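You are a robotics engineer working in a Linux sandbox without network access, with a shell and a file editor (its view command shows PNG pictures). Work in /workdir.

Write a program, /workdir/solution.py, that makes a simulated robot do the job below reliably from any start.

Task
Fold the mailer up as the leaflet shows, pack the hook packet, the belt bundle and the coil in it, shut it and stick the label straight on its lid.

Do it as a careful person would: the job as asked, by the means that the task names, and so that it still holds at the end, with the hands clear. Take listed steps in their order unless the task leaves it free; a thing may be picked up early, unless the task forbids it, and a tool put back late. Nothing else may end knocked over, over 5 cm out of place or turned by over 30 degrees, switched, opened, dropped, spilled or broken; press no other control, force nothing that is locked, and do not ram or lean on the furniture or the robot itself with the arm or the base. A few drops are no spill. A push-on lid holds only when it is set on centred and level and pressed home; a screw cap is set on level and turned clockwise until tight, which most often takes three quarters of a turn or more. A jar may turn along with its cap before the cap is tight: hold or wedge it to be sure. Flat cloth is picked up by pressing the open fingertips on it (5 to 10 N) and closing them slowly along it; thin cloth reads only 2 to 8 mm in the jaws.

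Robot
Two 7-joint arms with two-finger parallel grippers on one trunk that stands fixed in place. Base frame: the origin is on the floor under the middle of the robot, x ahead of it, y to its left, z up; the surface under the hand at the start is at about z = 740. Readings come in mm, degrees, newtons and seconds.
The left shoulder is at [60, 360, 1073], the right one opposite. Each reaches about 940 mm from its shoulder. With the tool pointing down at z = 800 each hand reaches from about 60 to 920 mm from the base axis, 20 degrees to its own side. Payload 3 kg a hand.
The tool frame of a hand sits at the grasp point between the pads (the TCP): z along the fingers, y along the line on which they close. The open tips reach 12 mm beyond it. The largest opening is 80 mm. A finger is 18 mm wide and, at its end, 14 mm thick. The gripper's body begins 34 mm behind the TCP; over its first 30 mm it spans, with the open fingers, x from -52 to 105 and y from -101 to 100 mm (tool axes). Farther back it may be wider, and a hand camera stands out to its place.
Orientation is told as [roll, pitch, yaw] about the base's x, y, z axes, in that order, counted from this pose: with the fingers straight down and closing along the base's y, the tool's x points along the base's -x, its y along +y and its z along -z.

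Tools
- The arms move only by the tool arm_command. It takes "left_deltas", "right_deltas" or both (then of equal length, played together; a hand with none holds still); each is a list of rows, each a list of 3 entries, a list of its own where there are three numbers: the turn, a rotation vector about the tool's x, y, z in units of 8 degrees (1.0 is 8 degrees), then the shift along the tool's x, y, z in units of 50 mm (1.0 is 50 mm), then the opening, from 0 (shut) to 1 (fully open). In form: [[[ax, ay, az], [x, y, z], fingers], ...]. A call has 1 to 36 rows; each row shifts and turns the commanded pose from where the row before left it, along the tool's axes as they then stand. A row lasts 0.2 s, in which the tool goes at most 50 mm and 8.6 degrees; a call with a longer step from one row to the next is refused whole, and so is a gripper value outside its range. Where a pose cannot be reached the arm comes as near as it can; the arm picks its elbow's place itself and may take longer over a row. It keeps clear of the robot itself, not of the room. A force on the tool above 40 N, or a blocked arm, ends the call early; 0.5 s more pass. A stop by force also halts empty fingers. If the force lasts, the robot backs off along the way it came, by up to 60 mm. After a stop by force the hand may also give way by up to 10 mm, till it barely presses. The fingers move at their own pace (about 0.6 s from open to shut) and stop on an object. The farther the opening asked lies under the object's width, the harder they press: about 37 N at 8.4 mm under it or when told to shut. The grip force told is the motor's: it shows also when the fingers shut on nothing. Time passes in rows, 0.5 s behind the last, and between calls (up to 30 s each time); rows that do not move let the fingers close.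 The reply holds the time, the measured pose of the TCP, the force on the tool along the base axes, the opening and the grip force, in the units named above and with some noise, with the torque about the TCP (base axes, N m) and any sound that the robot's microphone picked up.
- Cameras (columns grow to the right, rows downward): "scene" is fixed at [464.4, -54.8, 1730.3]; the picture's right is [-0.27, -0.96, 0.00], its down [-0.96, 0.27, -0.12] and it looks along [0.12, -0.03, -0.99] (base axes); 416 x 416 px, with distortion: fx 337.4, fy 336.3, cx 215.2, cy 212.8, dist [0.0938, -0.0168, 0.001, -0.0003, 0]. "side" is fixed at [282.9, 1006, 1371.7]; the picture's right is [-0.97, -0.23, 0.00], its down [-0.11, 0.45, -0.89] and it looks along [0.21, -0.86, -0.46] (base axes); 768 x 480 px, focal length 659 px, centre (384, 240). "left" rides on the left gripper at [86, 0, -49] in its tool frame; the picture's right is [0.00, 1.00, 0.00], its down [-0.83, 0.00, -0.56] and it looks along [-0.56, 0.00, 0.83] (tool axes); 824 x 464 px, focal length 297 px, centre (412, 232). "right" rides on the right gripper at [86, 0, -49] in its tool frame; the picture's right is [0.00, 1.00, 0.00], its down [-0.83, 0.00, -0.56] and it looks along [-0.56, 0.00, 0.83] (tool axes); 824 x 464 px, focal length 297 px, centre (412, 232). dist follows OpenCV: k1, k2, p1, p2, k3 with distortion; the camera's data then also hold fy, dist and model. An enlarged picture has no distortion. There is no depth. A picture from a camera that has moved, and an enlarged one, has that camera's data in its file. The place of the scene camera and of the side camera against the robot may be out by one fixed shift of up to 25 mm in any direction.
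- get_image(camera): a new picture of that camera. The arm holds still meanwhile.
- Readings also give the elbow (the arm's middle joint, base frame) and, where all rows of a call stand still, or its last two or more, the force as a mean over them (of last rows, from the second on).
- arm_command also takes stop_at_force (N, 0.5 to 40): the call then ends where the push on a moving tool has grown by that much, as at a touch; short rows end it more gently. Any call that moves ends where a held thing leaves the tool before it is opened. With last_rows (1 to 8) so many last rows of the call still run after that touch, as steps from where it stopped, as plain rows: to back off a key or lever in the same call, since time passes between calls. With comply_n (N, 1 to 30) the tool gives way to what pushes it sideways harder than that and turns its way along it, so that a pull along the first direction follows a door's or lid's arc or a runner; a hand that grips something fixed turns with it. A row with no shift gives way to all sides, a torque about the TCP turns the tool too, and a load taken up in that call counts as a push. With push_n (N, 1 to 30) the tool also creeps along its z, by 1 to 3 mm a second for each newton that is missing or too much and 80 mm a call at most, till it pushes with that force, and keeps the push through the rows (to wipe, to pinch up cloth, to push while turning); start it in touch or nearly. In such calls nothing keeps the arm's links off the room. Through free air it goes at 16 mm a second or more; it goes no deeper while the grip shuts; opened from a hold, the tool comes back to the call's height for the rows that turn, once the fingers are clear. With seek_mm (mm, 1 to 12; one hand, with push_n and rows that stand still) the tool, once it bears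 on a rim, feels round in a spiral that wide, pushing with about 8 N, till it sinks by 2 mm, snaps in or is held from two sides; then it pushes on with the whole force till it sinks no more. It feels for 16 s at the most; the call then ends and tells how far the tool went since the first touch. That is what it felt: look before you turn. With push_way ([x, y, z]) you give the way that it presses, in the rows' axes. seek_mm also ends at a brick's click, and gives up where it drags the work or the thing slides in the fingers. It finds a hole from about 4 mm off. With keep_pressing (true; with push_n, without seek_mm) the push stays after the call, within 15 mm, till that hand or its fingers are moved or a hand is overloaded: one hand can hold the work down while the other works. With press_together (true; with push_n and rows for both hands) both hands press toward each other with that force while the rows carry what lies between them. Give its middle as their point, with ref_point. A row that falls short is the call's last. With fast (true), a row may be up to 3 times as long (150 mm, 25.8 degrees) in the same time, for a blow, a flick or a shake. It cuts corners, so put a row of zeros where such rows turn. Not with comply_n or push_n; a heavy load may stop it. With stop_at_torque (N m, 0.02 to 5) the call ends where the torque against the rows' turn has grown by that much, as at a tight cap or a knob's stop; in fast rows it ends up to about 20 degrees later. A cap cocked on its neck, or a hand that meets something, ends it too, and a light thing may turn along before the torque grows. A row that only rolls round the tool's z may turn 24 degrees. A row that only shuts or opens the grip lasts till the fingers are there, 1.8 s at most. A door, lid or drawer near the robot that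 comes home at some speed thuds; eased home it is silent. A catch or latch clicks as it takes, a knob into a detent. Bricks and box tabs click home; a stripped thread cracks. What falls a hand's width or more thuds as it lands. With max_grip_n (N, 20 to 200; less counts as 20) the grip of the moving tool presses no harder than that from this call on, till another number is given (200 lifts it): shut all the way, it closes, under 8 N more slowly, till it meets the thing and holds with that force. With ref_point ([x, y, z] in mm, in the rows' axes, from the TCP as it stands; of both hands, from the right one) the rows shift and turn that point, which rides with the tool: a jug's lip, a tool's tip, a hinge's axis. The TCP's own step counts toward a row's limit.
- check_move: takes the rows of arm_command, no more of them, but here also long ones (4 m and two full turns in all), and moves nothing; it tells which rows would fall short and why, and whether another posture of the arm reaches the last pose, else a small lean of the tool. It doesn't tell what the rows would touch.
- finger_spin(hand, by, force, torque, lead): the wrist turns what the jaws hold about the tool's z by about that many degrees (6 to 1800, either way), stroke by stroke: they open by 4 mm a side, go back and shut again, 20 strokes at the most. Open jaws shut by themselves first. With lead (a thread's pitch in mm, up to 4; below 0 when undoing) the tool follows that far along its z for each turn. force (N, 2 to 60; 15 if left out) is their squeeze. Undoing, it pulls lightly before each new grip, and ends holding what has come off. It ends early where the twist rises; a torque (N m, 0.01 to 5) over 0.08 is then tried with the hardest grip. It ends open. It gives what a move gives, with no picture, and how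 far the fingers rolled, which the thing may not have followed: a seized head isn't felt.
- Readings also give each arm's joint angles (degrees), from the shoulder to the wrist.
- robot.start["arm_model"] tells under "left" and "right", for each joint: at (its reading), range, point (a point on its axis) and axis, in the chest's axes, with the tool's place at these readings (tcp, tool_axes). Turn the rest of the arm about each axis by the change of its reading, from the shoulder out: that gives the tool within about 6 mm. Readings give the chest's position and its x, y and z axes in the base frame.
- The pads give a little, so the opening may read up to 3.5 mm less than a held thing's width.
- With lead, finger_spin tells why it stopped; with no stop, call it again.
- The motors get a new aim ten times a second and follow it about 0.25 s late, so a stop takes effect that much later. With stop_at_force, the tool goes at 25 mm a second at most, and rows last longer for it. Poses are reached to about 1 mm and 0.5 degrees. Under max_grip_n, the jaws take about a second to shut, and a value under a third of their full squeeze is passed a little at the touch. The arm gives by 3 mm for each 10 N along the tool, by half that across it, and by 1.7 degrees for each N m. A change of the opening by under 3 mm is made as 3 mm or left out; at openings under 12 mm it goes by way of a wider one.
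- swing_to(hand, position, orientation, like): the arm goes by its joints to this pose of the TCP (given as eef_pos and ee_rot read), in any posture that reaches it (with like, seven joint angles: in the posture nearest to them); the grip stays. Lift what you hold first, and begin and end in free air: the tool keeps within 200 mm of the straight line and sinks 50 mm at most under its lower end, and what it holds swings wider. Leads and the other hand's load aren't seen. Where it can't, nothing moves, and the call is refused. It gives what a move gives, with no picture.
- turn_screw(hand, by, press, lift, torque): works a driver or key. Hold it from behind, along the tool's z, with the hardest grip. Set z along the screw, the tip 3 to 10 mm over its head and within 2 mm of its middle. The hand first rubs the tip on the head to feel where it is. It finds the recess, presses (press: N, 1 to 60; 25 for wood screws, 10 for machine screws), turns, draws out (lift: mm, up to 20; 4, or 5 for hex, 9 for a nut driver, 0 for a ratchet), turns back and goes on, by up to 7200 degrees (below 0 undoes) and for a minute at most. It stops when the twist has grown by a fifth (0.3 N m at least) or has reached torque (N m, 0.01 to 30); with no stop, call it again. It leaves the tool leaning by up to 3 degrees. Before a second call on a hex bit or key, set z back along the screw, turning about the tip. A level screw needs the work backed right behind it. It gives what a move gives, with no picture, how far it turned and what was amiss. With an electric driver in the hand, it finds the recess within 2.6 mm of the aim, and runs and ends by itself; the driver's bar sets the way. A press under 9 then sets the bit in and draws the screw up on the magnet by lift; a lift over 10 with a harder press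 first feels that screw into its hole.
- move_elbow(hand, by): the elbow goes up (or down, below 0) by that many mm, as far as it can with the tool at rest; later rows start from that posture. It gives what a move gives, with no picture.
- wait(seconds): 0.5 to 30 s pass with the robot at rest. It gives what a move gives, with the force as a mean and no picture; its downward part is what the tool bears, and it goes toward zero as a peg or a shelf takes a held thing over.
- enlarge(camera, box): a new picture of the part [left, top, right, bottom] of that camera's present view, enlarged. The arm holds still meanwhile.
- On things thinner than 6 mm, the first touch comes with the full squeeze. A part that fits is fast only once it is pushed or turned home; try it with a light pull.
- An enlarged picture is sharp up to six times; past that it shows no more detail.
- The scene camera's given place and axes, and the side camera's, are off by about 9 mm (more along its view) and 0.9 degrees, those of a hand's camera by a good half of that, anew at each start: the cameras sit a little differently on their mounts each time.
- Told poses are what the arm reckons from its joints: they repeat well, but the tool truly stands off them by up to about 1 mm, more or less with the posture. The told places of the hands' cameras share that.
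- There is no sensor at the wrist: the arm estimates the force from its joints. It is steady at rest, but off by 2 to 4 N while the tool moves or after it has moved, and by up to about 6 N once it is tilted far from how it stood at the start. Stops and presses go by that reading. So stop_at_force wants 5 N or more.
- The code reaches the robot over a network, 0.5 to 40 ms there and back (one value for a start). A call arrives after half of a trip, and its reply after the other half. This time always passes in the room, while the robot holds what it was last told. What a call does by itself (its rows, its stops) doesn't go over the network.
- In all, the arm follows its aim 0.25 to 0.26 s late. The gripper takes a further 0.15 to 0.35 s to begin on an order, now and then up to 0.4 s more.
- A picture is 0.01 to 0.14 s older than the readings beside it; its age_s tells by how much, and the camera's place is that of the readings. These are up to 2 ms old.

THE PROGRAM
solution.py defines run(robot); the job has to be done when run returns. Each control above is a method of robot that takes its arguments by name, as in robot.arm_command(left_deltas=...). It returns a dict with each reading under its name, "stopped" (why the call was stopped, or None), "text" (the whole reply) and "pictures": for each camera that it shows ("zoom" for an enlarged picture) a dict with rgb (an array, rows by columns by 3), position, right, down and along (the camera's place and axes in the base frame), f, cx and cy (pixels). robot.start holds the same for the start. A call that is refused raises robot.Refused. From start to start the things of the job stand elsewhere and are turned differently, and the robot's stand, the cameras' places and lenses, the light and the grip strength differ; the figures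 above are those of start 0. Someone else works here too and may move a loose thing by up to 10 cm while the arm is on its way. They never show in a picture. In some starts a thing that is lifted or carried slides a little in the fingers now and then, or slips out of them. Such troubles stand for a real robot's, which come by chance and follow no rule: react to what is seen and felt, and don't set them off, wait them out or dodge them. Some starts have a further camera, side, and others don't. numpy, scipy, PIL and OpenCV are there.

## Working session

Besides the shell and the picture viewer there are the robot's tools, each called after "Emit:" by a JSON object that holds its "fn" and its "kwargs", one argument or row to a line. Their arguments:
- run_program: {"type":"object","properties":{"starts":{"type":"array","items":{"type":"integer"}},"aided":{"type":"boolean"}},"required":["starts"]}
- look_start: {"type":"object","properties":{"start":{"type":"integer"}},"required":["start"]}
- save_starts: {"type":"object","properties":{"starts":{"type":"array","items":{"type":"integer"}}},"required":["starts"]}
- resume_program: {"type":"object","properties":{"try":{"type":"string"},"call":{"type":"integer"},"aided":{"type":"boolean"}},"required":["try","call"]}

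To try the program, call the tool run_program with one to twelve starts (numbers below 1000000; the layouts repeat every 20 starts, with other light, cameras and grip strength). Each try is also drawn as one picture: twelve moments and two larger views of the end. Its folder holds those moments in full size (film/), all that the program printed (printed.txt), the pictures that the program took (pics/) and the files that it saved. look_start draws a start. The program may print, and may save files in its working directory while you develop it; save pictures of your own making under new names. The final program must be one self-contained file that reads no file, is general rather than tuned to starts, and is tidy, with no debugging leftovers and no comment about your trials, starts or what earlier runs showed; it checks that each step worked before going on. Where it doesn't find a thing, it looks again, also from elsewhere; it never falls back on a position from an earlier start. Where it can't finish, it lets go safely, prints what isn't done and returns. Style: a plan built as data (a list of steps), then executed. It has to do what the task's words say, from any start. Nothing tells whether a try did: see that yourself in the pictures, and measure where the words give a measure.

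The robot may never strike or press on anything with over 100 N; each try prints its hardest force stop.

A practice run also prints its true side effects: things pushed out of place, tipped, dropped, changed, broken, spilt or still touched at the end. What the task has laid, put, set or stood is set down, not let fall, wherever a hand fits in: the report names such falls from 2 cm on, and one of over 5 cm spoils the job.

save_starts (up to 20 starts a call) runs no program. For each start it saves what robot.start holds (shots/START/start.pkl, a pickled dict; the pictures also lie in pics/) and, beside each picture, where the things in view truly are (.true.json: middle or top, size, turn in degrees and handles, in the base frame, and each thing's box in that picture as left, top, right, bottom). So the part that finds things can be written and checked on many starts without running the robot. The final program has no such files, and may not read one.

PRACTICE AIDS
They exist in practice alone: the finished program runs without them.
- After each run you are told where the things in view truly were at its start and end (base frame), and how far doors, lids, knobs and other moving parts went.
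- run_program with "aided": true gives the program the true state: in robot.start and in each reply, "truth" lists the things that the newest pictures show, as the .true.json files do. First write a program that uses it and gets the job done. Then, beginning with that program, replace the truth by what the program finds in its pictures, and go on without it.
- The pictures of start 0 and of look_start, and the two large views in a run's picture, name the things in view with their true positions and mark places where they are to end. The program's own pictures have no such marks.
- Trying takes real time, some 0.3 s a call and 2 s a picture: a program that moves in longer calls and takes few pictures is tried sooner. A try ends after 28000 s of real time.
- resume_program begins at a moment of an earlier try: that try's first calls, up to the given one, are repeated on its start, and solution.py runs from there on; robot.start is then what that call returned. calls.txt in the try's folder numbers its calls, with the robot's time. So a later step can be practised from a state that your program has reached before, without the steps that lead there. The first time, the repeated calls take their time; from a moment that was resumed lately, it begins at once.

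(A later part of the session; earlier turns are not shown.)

```bash
cd /workdir && wc -l src/*.py
```

```text
  329 src/a_motion.py
  170 src/b_model.py
  300 src/c_vision.py
  331 src/d_job.py
  381 src/e_steps.py
   63 src/f_plan.py
 1574 total
```

```bash
cd /workdir && cat src/a_motion.py src/b_model.py
```

```text
"""Folds a die-cut mailer, packs three things in it, shuts it and labels it."""
import re
from contextlib import suppress
from dataclasses import dataclass, field, replace
from functools import partial
from itertools import groupby, product
from typing import Callable

import cv2
import numpy as np
from scipy.optimize import least_squares
from scipy.spatial.transform import Rotation

LEFT, RIGHT = -1, 1
HANDS = {LEFT: "left", RIGHT: "right"}
UP = np.array([0.0, 0.0, 1.0])
TIP = 12.0           # the fingertips reach this far beyond the TCP
OPEN = 80.0          # largest opening
NEAR, FAR = -1, 1
CAMERA, CAMERA_AXIS = np.array([86.0, 0.0, -49.0]), np.array([-0.56, 0.0, 0.83])
TOOL_DOWN = np.diag([-1.0, 1.0, -1.0])
CAMERA_MIDDLE = {LEFT: 125.0, RIGHT: 235.0}   # middle of the wrist's range, as the heading of the hand's camera
UPRIGHT = [0, -10, 0, 135, 0, 55, -45]        # joint angles of an arm with its elbow up
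SHOULDERS = {side: np.array([60.0, -360.0 * side, 1073.0]) for side in HANDS}
BENCH = 740.3
JOLT, SNAP = "passed its limit", "left the tool"   # from the reasons for which a call is stopped


class Failed(Exception):
    """A step did not come off."""


# ---------------------------------------------------------------- geometry

def turn(vector):
    """The rotation matrix of a rotation vector in degrees."""
    return Rotation.from_rotvec(np.asarray(vector, float), degrees=True).as_matrix()


def turn_of(matrix):
    return Rotation.from_matrix(matrix).as_rotvec(degrees=True)


def about_x(angle):
    return turn([angle, 0, 0])


def about_y(angle):
    return turn([0, angle, 0])


def about_z(angle):
    return turn([0, 0, angle])


def ray(angle):
    return np.array([np.cos(np.radians(angle)), np.sin(np.radians(angle))])


def heading(vector):
    return np.degrees(np.arctan2(vector[1], vector[0]))


def wrap(angle, period=360.0):
    return (angle + period / 2) % period - period / 2


def norm(vector):
    return np.linalg.norm(vector, axis=-1)


def tool(camera, lean=0.0, toward=0.0):
    """Tool axes: fingers down, the camera standing out at one heading, the hand's top leaning toward another."""
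    return turn([*(lean * ray(toward + 90)), 0]) @ about_z(camera + 180) @ TOOL_DOWN


def split_tool(axes, side):
    """Tool axes as [lean about x, lean about y, camera heading], the heading within that wrist's range."""
    normal = np.cross(UP, -axes[:, 2])
    lean = normal / max(norm(normal), 1e-9) * np.degrees(np.arctan2(norm(normal), -axes[2, 2]))
    camera = heading((turn(lean).T @ axes)[:, 0])
    return np.array([*lean[:2], CAMERA_MIDDLE[side] + wrap(camera - CAMERA_MIDDLE[side])])


def join_tool(parts):
    return turn([*parts[:2], 0]) @ tool(parts[2])


@dataclass
class Way:
    """A waypoint of one hand: TCP, tool axes, opening in mm; what is None stays as it is."""
    point: np.ndarray = None
    axes: np.ndarray = None
    gap: float = None
    rows: int = 1

    def back(self, distance):
        """This waypoint drawn back along the fingers."""
        return replace(self, point=self.point - distance * self.axes[:, 2])


@dataclass
class Frame:
    """A place with axes of its own."""
    origin: np.ndarray
    axes: np.ndarray

    @property
    def yaw(self):
        return heading(self.axes[:, 0])

    def point(self, local):
        return np.asarray(local, float) @ self.axes.T + self.origin

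    def local(self, point):
        return (np.asarray(point, float) - self.origin) @ self.axes

    def moved(self, *shift):
        return Frame(self.point(shift), self.axes)

    def turned(self, rotation, pivot):
        """This frame after a rotation about a point, both told in its own axes."""
        return Frame(self.point(np.subtract(pivot, rotation @ pivot)), self.axes @ rotation)

    def way(self, local, axes, gap=None, at=(0, 0, TIP), rows=1):
        """The waypoint that brings the tool's point `at` to a place in this frame."""
        axes = self.axes @ axes
        return Way(self.point(local) - axes @ np.asarray(at, float), axes, gap, rows)

    def carrying(self, way, goal, rows=1):
        """Where a waypoint that rides with this frame comes when the frame moves to a goal."""
        return goal.way(self.local(way.point), self.axes.T @ way.axes, at=(0, 0, 0), rows=rows)


def level(x, y, yaw, height=0.0):
    """A level frame on or above the bench."""
    return Frame(np.array([x, y, BENCH + height]), about_z(yaw))


def cramp(side, way):
    """By how many mm the wrist would come nearer to its shoulder than the bent elbow likes."""
    x, y, z = (SHOULDERS[side] - way.point) @ way.axes
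    return max(0.0, 228 - np.hypot(np.hypot(x, y) - 88, z + 207))


def uncramped(side, way):
    """The waypoint with the hand's top leaning away from the shoulder as far as the arm needs."""
    if way.point is None or way.axes is None:
        return way
    outward = ray(heading(way.point - SHOULDERS[side]) + 90)
    ways = (replace(way, axes=turn([*(lean * outward), 0]) @ way.axes) for lean in range(40))
    return next((leaning for leaning in ways if not cramp(side, leaning)), way)


def lookout(frame, target, camera, tilt, distance):
    """The waypoint from which the hand's camera, tilted off the vertical toward a heading, looks at a target."""
    return frame.way(target, tool(camera, 34 - tilt, camera + 180), OPEN, at=CAMERA + distance * CAMERA_AXIS)


def finger_way(frame, finger, local, axes, gap, up=0.0, rows=1):
    """Places the inner face of the finger on the side -1 or 1 of the frame's second axis, `up` above its tip."""
    return frame.way(local, axes, gap, at=(0, finger * np.sign(axes[1, 1]) * gap / 2, TIP - up), rows=rows)


# ---------------------------------------------------------------- arms

def eased(length, top, gentle):
    """Shares of a stretch for its rows: short steps at both ends, none over `top`."""
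    count = 1
    while True:
        rank = np.minimum(np.arange(count) + 1.4, np.arange(count)[::-1] + 1.0)
        steps = np.minimum(top, gentle * rank ** 1.2)
        if steps.sum() >= length:
            return np.cumsum(steps) / steps.sum()
        count += 1


class Arms:
    """Moves the hands through waypoints given in the base frame."""

    def __init__(self, robot):
        self.robot = robot
        self.last = dict(robot.start)
        self.aim = {side: self.pose(side) for side in HANDS}
        self.gap = {side: min(OPEN, self.width(side)) for side in HANDS}
        self.clicks = 0

    def note(self, reply):
        self.last.update(reply)
        self.clicks += sum(line.count("click") for line in reply["text"].splitlines() if line.startswith("heard"))
        return reply

    def read(self, side, name):
        return np.array(self.last[f"{HANDS[side]}_{name}"], float)

    def pose(self, side):
        axes = Rotation.from_euler("xyz", self.read(side, "ee_rot"), degrees=True).as_matrix()
        return self.read(side, "eef_pos"), axes @ TOOL_DOWN

    def tip(self, side):
        point, axes = self.pose(side)
        return point + TIP * axes[:, 2]

    def width(self, side):
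        return float(self.read(side, "width"))

    def miss(self, side):
        """How far the hand stands from its aim, in mm; a degree counts as a millimetre."""
        (point, axes), (aim, aim_axes) = self.pose(side), self.aim[side]
        return max(norm(point - aim), norm(turn_of(axes.T @ aim_axes)))

    def poses(self, paths):
        """The (TCP, axes, opening) of each row for each hand; the hands reach their n-th waypoints together."""
        now = {side: (*self.aim[side], self.gap[side]) for side in paths}
        rows = {side: [] for side in paths}
        for index in range(max(map(len, paths.values()))):
            legs, length, least = {}, 0.0, 1
            for side, path in paths.items():
                way = path[index] if index < len(path) else Way()
                point, axes, gap = now[side]
                now[side] = tuple(old if new is None else new
                                  for old, new in zip(now[side], (way.point, way.axes, way.gap)))
                parts = split_tool(axes, side)
                change = split_tool(now[side][1], side) - parts
                legs[side] = (point, now[side][0] - point, parts, change)
                length = max(length, norm(legs[side][1]), 5.6 * np.hypot(norm(change[:2]), change[2]))
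                least = max(least, way.rows)
            shares = eased(length, 40.0, 12.0)
            if len(shares) < least:
                shares = np.arange(1, least + 1) / least
            for side, (point, shift, parts, change) in legs.items():
                rows[side] += [(point + k * shift, join_tool(parts + k * change), now[side][2]) for k in shares]
        return rows

    def play(self, rows, **options):
        """Sends rows of poses in one call; gives the reason if it was stopped."""
        for side, poses in rows.items():
            options[f"{HANDS[side]}_deltas"] = deltas = []
            for point, axes, gap in poses:
                before, before_axes = self.aim[side]
                deltas.append([(turn_of(before_axes.T @ axes) / 8).tolist(),
                               (before_axes.T @ (point - before) / 50).tolist(), float(np.clip(gap / OPEN, 0, 1))])
                self.aim[side], self.gap[side] = (point, axes), gap
        stopped = self.note(self.robot.arm_command(**options))["stopped"]
        if stopped:
            self.aim = {side: self.pose(side) for side in HANDS}
        return stopped

    def send(self, paths, despite=(), **options):
        """Plays the paths, going on twice at most after stops of the given kinds; gives the reason if it ends early."""
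        rows, resumed = self.poses(paths), 0
        while count := max(map(len, rows.values())):
            resting = {side: [(*self.aim[side], self.gap[side])] * count for side in HANDS}
            stopped = self.play({side: poses[:36] for side, poses in rows.items()}, **options)
            if not stopped:
                rows = {side: poses[36:] for side, poses in rows.items()}
            elif resumed < 2 and any(kind in stopped for kind in despite):
                rows, done, resumed = {**resting, **rows}, int(re.search(r"row (\d+)", stopped)[1]), resumed + 1
                rejoin = self.poses({side: [Way(*poses[done - 1], rows=4)] for side, poses in rows.items()})
                rows = {side: rejoin[side] + poses[done:] for side, poses in rows.items()}
            else:
                return stopped
        return None

    def work(self, paths, despite=(JOLT,)):
        """A move that touches things on its way; card that snaps over may jolt the hand."""
        stopped = self.send(paths, despite)
        if stopped:
            raise Failed(stopped)

    def travel(self, paths):
        """A move that ends in free air, where the hands have to arrive."""
        self.work({side: [uncramped(side, way) for way in path] for side, path in paths.items()}, despite=())
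        goals = {side: Way(*self.aim[side]) for side in paths}
        for attempt in range(3):
            late = [side for side in paths if self.miss(side) > 1.8]
            if not late:
                return
            if attempt:
                self.aim.update({side: self.pose(side) for side in late})
            self.work({side: [goals[side], Way()] for side in late}, despite=())
        if any(self.miss(side) > 4 for side in paths):
            raise Failed("a hand did not get where it was sent")

    def visit(self, ways):
        """Goes to waypoints high over the bench; an arm that has wound itself up swings back to its upright posture."""
        ways = {side: uncramped(side, way) for side, way in ways.items()}
        self.send({side: [way, Way()] for side, way in ways.items()})
        for side, way in ways.items():
            joints = self.read(side, "joint angles")
            if abs(joints[2]) > 35 or abs(joints[4]) > 60 or joints[5] < 0 or norm(self.pose(side)[0] - way.point) > 15:
                angles = Rotation.from_matrix(way.axes @ TOOL_DOWN).as_euler("xyz", degrees=True)
                with suppress(self.robot.Refused):
                    self.note(self.robot.swing_to(hand=HANDS[side], position=way.point.tolist(),
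                                                  orientation=angles.tolist(), like=UPRIGHT))
                    self.aim[side] = self.pose(side)

    def bear_down(self, side, give=5.5):
        """Lowers a hand until its arm gives by so many mm, at about 3 N each; returns the pose in which it rests."""
        for _ in range(4):
            point = self.aim[side][0]
            missing = give - (self.pose(side)[0] - point)[2]
            if missing < 1:
                break
            self.work({side: [Way(point - missing * UP, rows=4)]})
        return Way(self.aim[side][0] + give * UP, self.aim[side][1])

    def take(self, side, way):
        """Comes in along the fingers and shuts them on card."""
        self.travel({side: [way.back(80), way]})
        self.work({side: [Way(gap=20, rows=3), Way(gap=0, rows=5)]})
        self.check_grip(side)

    def check_grip(self, side):
        if self.width(side) < 1.2:
            raise Failed("there is no card in the fingers")

    def leave(self, side, gap=30, distance=70):
        """Opens the fingers and draws them back."""
        self.work({side: [Way(gap=gap, rows=4)]})
        self.travel({side: [Way(*self.aim[side]).back(distance)]})

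    def wait(self, seconds):
        self.note(self.robot.wait(seconds=seconds))

    def picture(self, camera, box=None):
        if box is None:
            return self.note(self.robot.get_image(camera=camera))["pictures"][camera]
        return self.note(self.robot.enlarge(camera=camera, box=[int(v) for v in box]))["pictures"]["zoom"]


# ---------------------------------------------------------------- the mailer

CARD = 3.0
BOX_HEIGHT = 72.0


def both_halves(points):
    """The outline that is made of these points and their mirror images across the middle line."""
    return points + [(-u, v) for u, v in points[::-1]]


def panels():
    """Each panel of the flat blank as (parent, heading away from its crease, the crease's distance, outline).

    The mailer's frame has its origin under the middle of the base, u to the right and v toward the lid."""
    corner = [(67 + 20 * np.cos(a), 271 + 20 * np.sin(a)) for a in np.radians([0, 22, 45, 68, 90])]
    notch = [(11 * np.cos(a), -122 + 11 * np.sin(a)) for a in np.radians([0, 35, 70])]
    ear = [(100, 58), (149.5, 58), (149.5, 105), (125, 119), (100, 121)]
    table = {
        "base": (None, 0, 0, both_halves([(103, -54), (103, 54)])),
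        "front": ("base", -90, 54, both_halves([(100, -54), (100, -122)] + notch)),
        "back": ("base", 90, 54, both_halves([(100, 54), (100, 123)])),
        "lid": ("back", 90, 123, both_halves([(92, 123), (92, 228)])),
        "flap": ("lid", 90, 228, both_halves([(87, 228)] + corner)),
    }
    for side in HANDS:
        for name, parent, reach, outline in [
            ("wing", "lid", 92, [(92, 125.5), (113, 132), (135, 150), (151, 170.5), (151, 200.5), (92, 221.5)]),
            ("front ear", "front", 100, [(u, -v) for u, v in ear]),
            ("back ear", "back", 100, ear),
            ("outer", "base", 103, [(103, -55.5), (172, -55.5), (172, 55.5), (103, 55.5)]),
            ("top", ("outer", side), 172, [(172, -51), (179, -51), (179, 51), (172, 51)]),
            ("inner", ("top", side), 179, [(179, -51), (246.5, -48.5), (246.5, 48.5), (179, 51)]),
        ]:
            table[name, side] = (parent, 90 - 90 * side, reach, [(side * u, v) for u, v in outline])
    return table


PANELS = panels()


def folded(panel, folds):
    """Rotation and shift that take a panel's points from the flat blank to where these folds put them."""
    parent, outward, reach, _ = PANELS[panel]
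    if parent is None:
        return np.eye(3), np.zeros(3)
    rotation, shift = folded(parent, folds)
    crease = np.array([*(reach * ray(outward)), CARD / 2])
    own = turn([*(folds.get(panel, 0.0) * ray(outward - 90)), 0])
    return rotation @ own, rotation @ (crease - own @ crease) + shift


def panel_point(panel, flat, folds):
    """Where a point (u, v, height over the middle of the card) of a panel lies in the mailer's frame."""
    rotation, shift = folded(panel, folds)
    return (np.asarray(flat, float) + [0, 0, CARD / 2]) @ rotation.T + shift


def edgewise(inward, camera):
    """Tool axes that lie in a panel's plane, with the fingers and the camera at these headings."""
    x, z = np.array([*ray(camera), 0]), np.array([*ray(inward), 0])
    return np.column_stack([x, np.cross(z, x), z])


@dataclass(frozen=True)
class Pinch:
    """A hold on a panel: the fingertips' place and the headings of fingers and camera, all as in the flat blank."""
    panel: object
    spot: tuple
    inward: float
    camera: float

    def way(self, frame, folds, gap=0, rows=1):
        axes = folded(self.panel, folds)[0] @ edgewise(self.inward, self.camera)
        return frame.way(panel_point(self.panel, [*self.spot, 0], folds), axes, gap, rows=rows)


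@dataclass
class Mailer:
    """Where the mailer lies and how far each crease is folded, in degrees."""
    frame: Frame
    folds: dict = field(default_factory=dict)

    def angle(self, crease):
        return self.folds.get(crease, 0.0)

    def slab(self, panel):
        """The frame in which a panel has the coordinates that it had in the flat blank."""
        rotation, shift = folded(panel, self.folds)
        return Frame(self.frame.point(shift), self.frame.axes @ rotation)

    def slabs(self):
        return [self.slab(panel) for panel in PANELS]


def along_outline(outline, step):
    """Points spread along a closed outline, and its direction at each."""
    points, directions = [], []
    for start, end in zip(outline, np.roll(outline, -1, axis=0)):
        count = max(1, round(norm(end - start) / step))
        points += [start + (end - start) * (index + 0.5) / count for index in range(count)]
        directions += [(end - start) / norm(end - start)] * count
    return np.array(points), np.array(directions)


class Body:
    """Convex slabs of one thickness, with points along the rims of both faces of each."""

    def __init__(self, outlines, thickness, step, dark_edges=False):
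        self.thickness, self.dark_edges = thickness, dark_edges
        self.corners, rims, tangents, owners = [], [], [], []
        for index, outline in enumerate(outlines):
            outline = np.array(outline, float)
            points, directions = along_outline(outline, step)
            self.corners.append(np.array([(u, v, z) for z in (0, thickness) for u, v in outline]))
            for z in {0, thickness}:
                rims.append(np.insert(points, 2, z, axis=1))
                tangents.append(np.insert(directions, 2, 0, axis=1))
                owners += [index] * len(points)
        self.rim, self.tangent, self.owner = np.vstack(rims), np.vstack(tangents), np.array(owners)

    def rim_points(self, slabs, ahead=0.0):
        axes, origins = np.array([slab.axes for slab in slabs]), np.array([slab.origin for slab in slabs])
        return np.einsum("nij,nj->ni", axes[self.owner], self.rim + ahead * self.tangent) + origins[self.owner]


def rectangle(half_u, half_v):
    return both_halves([(half_u, -half_v), (half_u, half_v)])


def circle(radius):
    return [radius * ray(angle) for angle in range(0, 360, 12)]


@dataclass(frozen=True)
class Item:
    """A thing to pack: its colour as shares of red, green and blue, its size, and its place across the mailer."""
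    name: str
    colour: tuple
    length: float
    width: float
    place: float

    @property
    def round(self):
        return self.length == self.width

    @property
    def grip(self):
        """The height of the fingertips over the item's foot."""
        return 4.0 if self.round else 7.0

    @property
    def body(self):
        outline = circle(self.width / 2) if self.round else rectangle(self.length / 2, self.width / 2)
        return Body([outline], ITEM_HEIGHT, 3.0)


ITEM_HEIGHT = 16.0
ITEMS = [Item("belt bundle", (0.19, 0.50, 0.31), 54.0, 54.0, 46.5),
         Item("coil", (0.59, 0.30, 0.11), 52.0, 52.0, -46.5),
         Item("hook packet", (0.18, 0.31, 0.51), 70.0, 40.0, 0.0)]
CARD_COLOUR = (0.41, 0.333, 0.257)
BLANK = Body([outline for *_, outline in PANELS.values()], CARD, 6.0, dark_edges=True)
LABEL = Body([rectangle(30, 45)], 0.0, 3.0)
LABEL_HEIGHT = 75.0  # of the label on its feeder
PEEL_BAR = -21.4     # the label's free end overhangs from here on, counted from its middle
FEEDER = np.array(both_halves([(30, -45), (60, -21), (60, 97)]), float)   # with the label, in the label's frame
```

```bash
cd /workdir && cat src/c_vision.py
```

```text
# ---------------------------------------------------------------- pictures

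CELL = 2.5           # of the maps of the bench, in mm
GRID = np.stack(np.meshgrid(np.arange(150, 1050, CELL), np.arange(-750, 750, CELL), indexing="ij"), axis=-1)
SMALL = 3            # outlines are compared in pictures shrunk by this much


def box_points(*spans):
    return np.stack(np.meshgrid(*[np.linspace(low, high, 4) for low, high in spans]), axis=-1).reshape(-1, 3)


def hand_parts(gap):
    """The fingers, body and camera of a hand as clouds of points in its tool frame."""
    finger = [box_points((-10, 10), (gap / 2 - 1, gap / 2 + 15), (-7, 13)),
              box_points((-11, 11), (gap / 2 + 2, gap / 2 + 27), (-36, -5))]
    return finger + [part * [1, -1, 1] for part in finger] + [
        box_points((-32, 32), (-103, 103), (-102, -34)),
        box_points((-55, 55), (-55, 55), (-300, -45)),
        box_points((60, 106), (-16, 16), (-130, -35))]


class View:
    """A picture from a hand's camera, balanced so that the bench is white."""

    def __init__(self, picture, side, cast, mount, robot_parts):
        self.side, self.focal, self.centre = side, picture["f"], np.array([picture["cx"], picture["cy"]]) - 0.5
        axes = np.column_stack([picture[name] for name in ("right", "down", "along")])
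        self.told = Frame(np.array(picture["position"], float), Rotation.from_matrix(axes).as_matrix())
        self.remount(mount)
        rgb = np.asarray(picture["rgb"], np.float32) / cast
        if "dist" in picture:
            lens = np.array([[self.focal, 0, self.centre[0]], [0, picture["fy"], self.centre[1]], [0, 0, 1]])
            rgb = cv2.undistort(rgb, lens, np.array(picture["dist"]), None, np.where(np.diag([0, 1, 0]), self.focal, lens))
        smooth = cv2.GaussianBlur(rgb, (0, 0), 1.0)
        self.chroma = smooth / (smooth.sum(axis=-1, keepdims=True) + 1e-3) - 1 / 3
        white = np.percentile(smooth.mean(axis=-1)[norm(self.chroma) < 0.04], 80)
        self.rgb = (rgb / white).astype(np.float32)
        self.level = (smooth.mean(axis=-1) / white).astype(np.float32)
        self.clear = 1 - self.covered(robot_parts, 1)

    def remount(self, mount):
        """Corrects the camera's place by a shift and a rotation vector in its own axes."""
        self.frame = Frame(self.told.point(mount[:3]), self.told.axes @ turn(mount[3:]))

    def project(self, points):
        local = self.frame.local(points)
        return self.centre + self.focal * local[..., :2] / np.maximum(local[..., 2:], 1.0)

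    def hull(self, points):
        """The outline in the picture of what lies ahead of the camera of a convex cloud."""
        points = points[self.frame.local(points)[:, 2] > 15]
        return cv2.convexHull(self.project(points).astype(np.float32))[:, 0] if len(points) > 2 else np.empty((0, 2))

    def covered(self, clouds, shrink):
        mask = np.zeros(np.array(self.level.shape) // shrink, np.uint8)
        for hull in filter(len, map(self.hull, clouds)):
            cv2.fillConvexPoly(mask, np.round(((hull + 0.5) / shrink - 0.5) * 16).astype(np.int32), 1, shift=4)
        return mask

    def shows(self, colour):
        """Which pixels have this colour."""
        hue = np.array(colour) - 1 / 3
        share = self.chroma @ hue / (hue @ hue)
        astray = norm(self.chroma - share[..., None] * hue) / norm(hue)
        return (share > 0.55) & (share < 2.0) & (astray < 0.4 * share) & (self.level > 0.12)

    def shows_bench(self):
        return (norm(self.chroma) < 0.04) & (self.level > 0.55)

    def tint(self, colour):
        """How much of this colour each pixel holds; what is grey holds none."""
        hue = np.array(colour) - 1 / 3
        return (self.rgb @ (hue / (hue @ hue) / 2)).astype(np.float32)

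    def sample(self, image, pixels):
        """The picture's values at these pixels; not a number outside it and where the robot is in the way."""
        image = np.where(self.clear, image, np.nan).astype(np.float32)
        return cv2.remap(image, pixels.astype(np.float32), None, cv2.INTER_LINEAR, borderValue=np.nan)

    def from_above(self, image, z):
        """The picture as a map of the level z."""
        return self.sample(image, self.project(np.insert(GRID, 2, z, axis=-1)))


def merged(maps):
    """The mean of several maps where any of them has a value."""
    count = np.isfinite(maps).sum(axis=0)
    return np.where(count > 0, np.nansum(maps, axis=0) / np.maximum(count, 1), np.nan).astype(np.float32)


def best_match(evidence, weights, yaws):
    """Slides and turns a pattern of (outline, weight) over a map; gives x, y, yaw and the mean agreement."""
    half = int(max(norm(np.array(outline)).max() for outline, _ in weights) / CELL) + 1
    best = (-np.inf,)
    for yaw in yaws:
        pattern = np.zeros((2 * half + 1, 2 * half + 1), np.float32)
        for outline, weight in weights:
            cells = np.array(outline) @ about_z(yaw)[:2, :2].T / CELL + half
            cv2.fillPoly(pattern, [np.round(cells[:, ::-1]).astype(np.int32)], weight)
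        score = cv2.filter2D(np.nan_to_num(evidence), -1, pattern, borderType=cv2.BORDER_CONSTANT) / abs(pattern).sum()
        cell = np.unravel_index(score.argmax(), score.shape)
        best = max(best, (score[cell], *GRID[cell], yaw))
    return (*best[1:], best[0])


# ---------------------------------------------------------------- fitting outlines

def silhouette(view, body, slabs):
    """The rim points that lie on the body's outline in a view: their numbers, pixels and outward normals."""
    pixels = view.project(body.rim_points(slabs))
    ahead = view.project(body.rim_points(slabs, 1.0)) - pixels
    across = ahead[:, ::-1] * [1, -1] / np.maximum(norm(ahead), 1e-6)[:, None]
    normals = np.stack([across, -across])
    probes = pixels + np.multiply.outer([0.1, 2.0, 4.0], normals)
    free = np.ones(probes.shape[:-1], bool)
    for index, (corners, slab) in enumerate(zip(body.corners, slabs)):
        if body.dark_edges:
            face = body.thickness * (slab.local(view.frame.origin)[2] > 0)
            corners = corners[corners[:, 2] == face]
            free &= (body.owner != index) | (body.rim[:, 2] == face)
        hull = view.hull(slab.point(corners))
        if len(hull) > 2:
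            outward = (np.roll(hull, -1, axis=0) - hull)[:, ::-1] * [1, -1]
            free &= (probes @ outward.T > (hull * outward).sum(axis=1)).any(axis=-1)
    way, numbers = np.nonzero(free.all(axis=0))
    return numbers, pixels[numbers], normals[way, numbers]


def find_edges(view, signal, pixels, normals, reach):
    """How far along each normal the signal falls off; gives that, which points could be seen, and which had an edge."""
    steps = np.arange(-reach - 2, reach + 2.1, 0.5)
    profile = view.sample(signal, pixels[:, None] + steps[:, None] * normals[:, None])
    seen = np.isfinite(profile).all(axis=1)
    profile = np.nan_to_num(profile)
    inside, outside, steps = profile[:, :-6], profile[:, 6:], steps[3:-3]
    fall, rows = inside - outside, np.arange(len(pixels))
    at = 1 + np.argmax((fall * (outside < 0.6 * inside) / (1 + 0.5 * (steps / reach) ** 2))[:, 1:-1], axis=1)
    before, peak, after = (fall[rows, at + k] for k in (-1, 0, 1))
    offset = steps[at] + 0.5 * np.clip((after - before) / np.maximum(4 * peak - 2 * before - 2 * after, 1e-6), -1, 1)
    return offset, seen, seen & (peak > 0.17) & (outside[rows, at] < 0.6 * inside[rows, at])


def fit_edges(views, signals, body, place, start, spread, reaches=(8, 4, 2.5)):
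    """Adjusts values until the body's outline lies on the edges in the views.

    place(values) gives the body's slabs, and spread how far each value is likely to be from its start.
    Gives the values and the share of the visible outline that lies on an edge."""
    values = start = np.array(start, float)
    for reach in reaches:
        slabs, targets, visible = place(values), [], 0
        for view, signal in zip(views, signals):
            numbers, pixels, normals = silhouette(view, body, slabs)
            if len(numbers):
                offset, seen, found = find_edges(view, signal, pixels, normals, reach)
                visible += seen.sum()
                targets.append((view, numbers[found], normals[found], ((pixels * normals).sum(axis=1) + offset)[found]))

        def misses(trial):
            points = body.rim_points(place(trial))
            return np.concatenate([(view.project(points[numbers]) * normals).sum(axis=1) - line
                                   for view, numbers, normals, line in targets] + [(trial - start) / spread])

        values = least_squares(misses, values, loss="soft_l1", f_scale=reach / 8, x_scale=spread, max_nfev=15).x
    return values, (abs(misses(values)[:-len(values)]) < 1.5).sum() / max(visible, 30)


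def fit_areas(views, colour, body, place, start, spread):
    """Searches value by value for the outline that covers most of the colour and least else."""
    evidence = [cv2.resize(np.float32((2 * view.shows(colour) - 1) * view.clear), None, fx=1 / SMALL, fy=1 / SMALL,
                           interpolation=cv2.INTER_AREA) for view in views]

    def score(trial):
        clouds = [slab.point(corners) for corners, slab in zip(body.corners, place(trial))]
        masks = [view.covered(clouds, SMALL) for view in views]
        return (sum((mask * shown[:len(mask), :mask.shape[1]]).sum() for mask, shown in zip(masks, evidence))
                - 8 * (((trial - start) / spread) ** 2).sum())

    values = start = np.array(start, float)
    for scale in (1.0, 0.5, 0.25, 0.12):
        for step in np.diag(np.array(spread) * scale):
            values = max((values + k * step for k in (0, -1, 1, -2, 2)), key=score)
    return values


# ---------------------------------------------------------------- finding things

class Eyes:
    """Takes pictures with the hands' cameras and finds things in them."""

    def __init__(self, arms):
        self.arms = arms
        self.mount = {side: np.zeros(6) for side in HANDS}
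        self.cast = {}

    def view(self, side, box=None):
        picture = self.arms.picture(HANDS[side], box)
        if side not in self.cast:
            rgb = np.asarray(picture["rgb"], np.float32).reshape(-1, 3)
            pale = (rgb.sum(axis=1) > np.median(rgb.sum(axis=1))) & (rgb.min(axis=1) > 0.72 * rgb.max(axis=1))
            self.cast[side] = np.median(rgb[pale], axis=0)
        parts = [Frame(*self.arms.pose(hand)).point(part) for hand in HANDS
                 for part in hand_parts(self.arms.width(hand))[:4 if hand == side else None]]
        return View(picture, side, self.cast[side], self.mount[side], parts)

    def blank(self, views):
        """The flat blank, wherever it lies."""
        card = merged([view.from_above(view.shows(CARD_COLOUR), BENCH + CARD) for view in views])
        outlines = [(outline, 1.0) for *_, outline in PANELS.values()]
        x, y, yaw, agreement = best_match(2 * card - 1, outlines, range(-180, 180, 4))
        return Mailer(level(x, y, yaw)) if agreement > 0.6 else None

    def calibrate(self, views, blank):
        """Learns how the cameras sit on their mounts from the flat blank, seen from several sides."""
        def place(values):
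            self.mount = {LEFT: values[3:9], RIGHT: values[9:]}
            for view in views:
                view.remount(self.mount[view.side])
            return Mailer(level(*values[:3])).slabs()

        start = [*blank.frame.origin[:2], blank.frame.yaw, *self.mount[LEFT], *self.mount[RIGHT]]
        values, share = fit_edges(views, [view.tint(CARD_COLOUR) for view in views], BLANK, place, start,
                                  [20, 20, 5] + [3, 3, 3, 0.4, 0.4, 0.4] * 2, (16, 10, 6, 4, 2.5, 2.5))
        place(values)
        return Mailer(level(*values[:3])) if share > 0.7 else None

    def mailer(self, views, guess, doubts, shift=6.0):
        """The mailer near a guess, with the creases in doubts free by about so many degrees; and how well it fits."""
        def state(values):
            return Mailer(level(*values[:3]), {**guess.folds, **dict(zip(doubts, values[3:]))})

        def place(values):
            return state(values).slabs()

        start = [*guess.frame.origin[:2], guess.frame.yaw, *[guess.angle(crease) for crease in doubts]]
        spread = [shift, shift, shift / 3, *doubts.values()]
        values = fit_areas(views, CARD_COLOUR, BLANK, place, start, spread)
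        values, share = fit_edges(views, [view.tint(CARD_COLOUR) for view in views], BLANK, place, values, spread)
        return state(values), share

    def item(self, views, item, floor=0.0):
        """The frame under the middle of an item, its first axis along the item's length; None if it is not seen."""
        z, found = BENCH + floor + ITEM_HEIGHT / 2, []
        for view in views:
            colour = view.from_above(view.shows(item.colour), z)
            ground = view.from_above(view.shows_bench() | view.shows(CARD_COLOUR), z)
            joined = cv2.morphologyEx(np.uint8(colour > 0.5), cv2.MORPH_CLOSE, np.ones((11, 11), np.uint8))
            for blob in cv2.findContours(joined, cv2.RETR_EXTERNAL, cv2.CHAIN_APPROX_NONE)[0]:
                (column, row), sides, angle = cv2.minAreaRect(blob)
                middle = GRID[0, 0] + CELL * np.array([row, column])
                ring = abs(norm(GRID - middle) - 0.5 * item.length - 25) < CELL
                misfit = norm(CELL * np.sort(sides) - [item.width, item.length])
                if misfit < 24 and np.nansum(ground[ring]) > 0.5 * max(np.isfinite(ground[ring]).sum(), 0.3 * ring.sum()):
                    found.append((misfit, *middle, (90 if sides[0] > sides[1] else 0) - angle))
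        if not found:
            return None
        values, share = fit_edges(views, [view.tint(item.colour) for view in views], item.body,
                                  lambda trial: [level(*trial, floor)], min(found)[1:], [8, 8, 15], (6, 4, 2.5))
        return level(*values, floor) if share > 0.3 else None

    def label(self, views, front):
        """The frame of the label on its feeder, the second axis pointing away from its free end."""
        light = merged([view.from_above(view.level, BENCH + LABEL_HEIGHT) for view in views])
        evidence = np.where(GRID[..., 0] > front, np.clip((light - 0.6) / 0.25, -1, 1), 0).astype(np.float32)
        pattern = [(both_halves([(52, -12), (52, 85)]), -0.6), (rectangle(30, 45), 1.0)]
        *start, agreement = best_match(evidence, pattern, range(-180, 180, 5))
        values, share = fit_edges(views, [view.level - 0.3 for view in views], LABEL,
                                  lambda trial: [level(*trial, LABEL_HEIGHT)], start, [8, 8, 6], (6, 4, 2.5))
        return level(*values, LABEL_HEIGHT) if agreement > 0.55 and share > 0.35 else None

    def label_on(self, views, lid):
        """The label's u, v and turn against a frame on the lid; None if it is not there."""
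        def place(values):
            return [Frame(lid.point((*values[:2], 0)), lid.axes @ about_z(values[2]))]

        values, share = fit_edges(views, [1 - view.tint(CARD_COLOUR) for view in views], LABEL, place,
                                  np.zeros(3), [8, 8, 6], (12, 8, 4, 2.5))
        return values if share > 0.5 else None

    def bare(self, views):
        """The map of where nothing lies on the bench."""
        return np.any([view.from_above(view.shows_bench(), BENCH) > 0.5 for view in views], axis=0)

    def front_edge(self, views):
        """The x of the bench's edge toward the robot."""
        bench = merged([view.from_above(view.shows_bench() | view.shows(CARD_COLOUR), BENCH) for view in views])
        profile = np.nan_to_num(merged(bench.T[abs(GRID[0, :, 1]) < 250]))
        gain = np.cumsum(profile - 0.5)
        return GRID[np.argmin(gain[:len(gain) // 2]), 0, 0] + CELL / 2

    def back_limit(self, views, blank):
        """The x at which the leaflet's foot begins, told by the brown of its drawings."""
        brown = np.uint8(np.any([view.from_above(view.shows(CARD_COLOUR), BENCH) > 0.5 for view in views], axis=0))
        for corners, slab in zip(BLANK.corners, blank.slabs()):
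            cells = (slab.point(corners)[:, :2] - GRID[0, 0]) / CELL
            hull = cv2.convexHull(np.round(cells[:, ::-1]).astype(np.int32))
            cv2.polylines(cv2.fillConvexPoly(brown, hull, 0), [hull], True, 0, 7)
        drawn = cv2.morphologyEx(brown, cv2.MORPH_OPEN, np.ones((5, 5), np.uint8)) > 0
        return np.min(GRID[drawn & (GRID[..., 0] > 600), 0], initial=GRID[-1, 0, 0]) - 30
```

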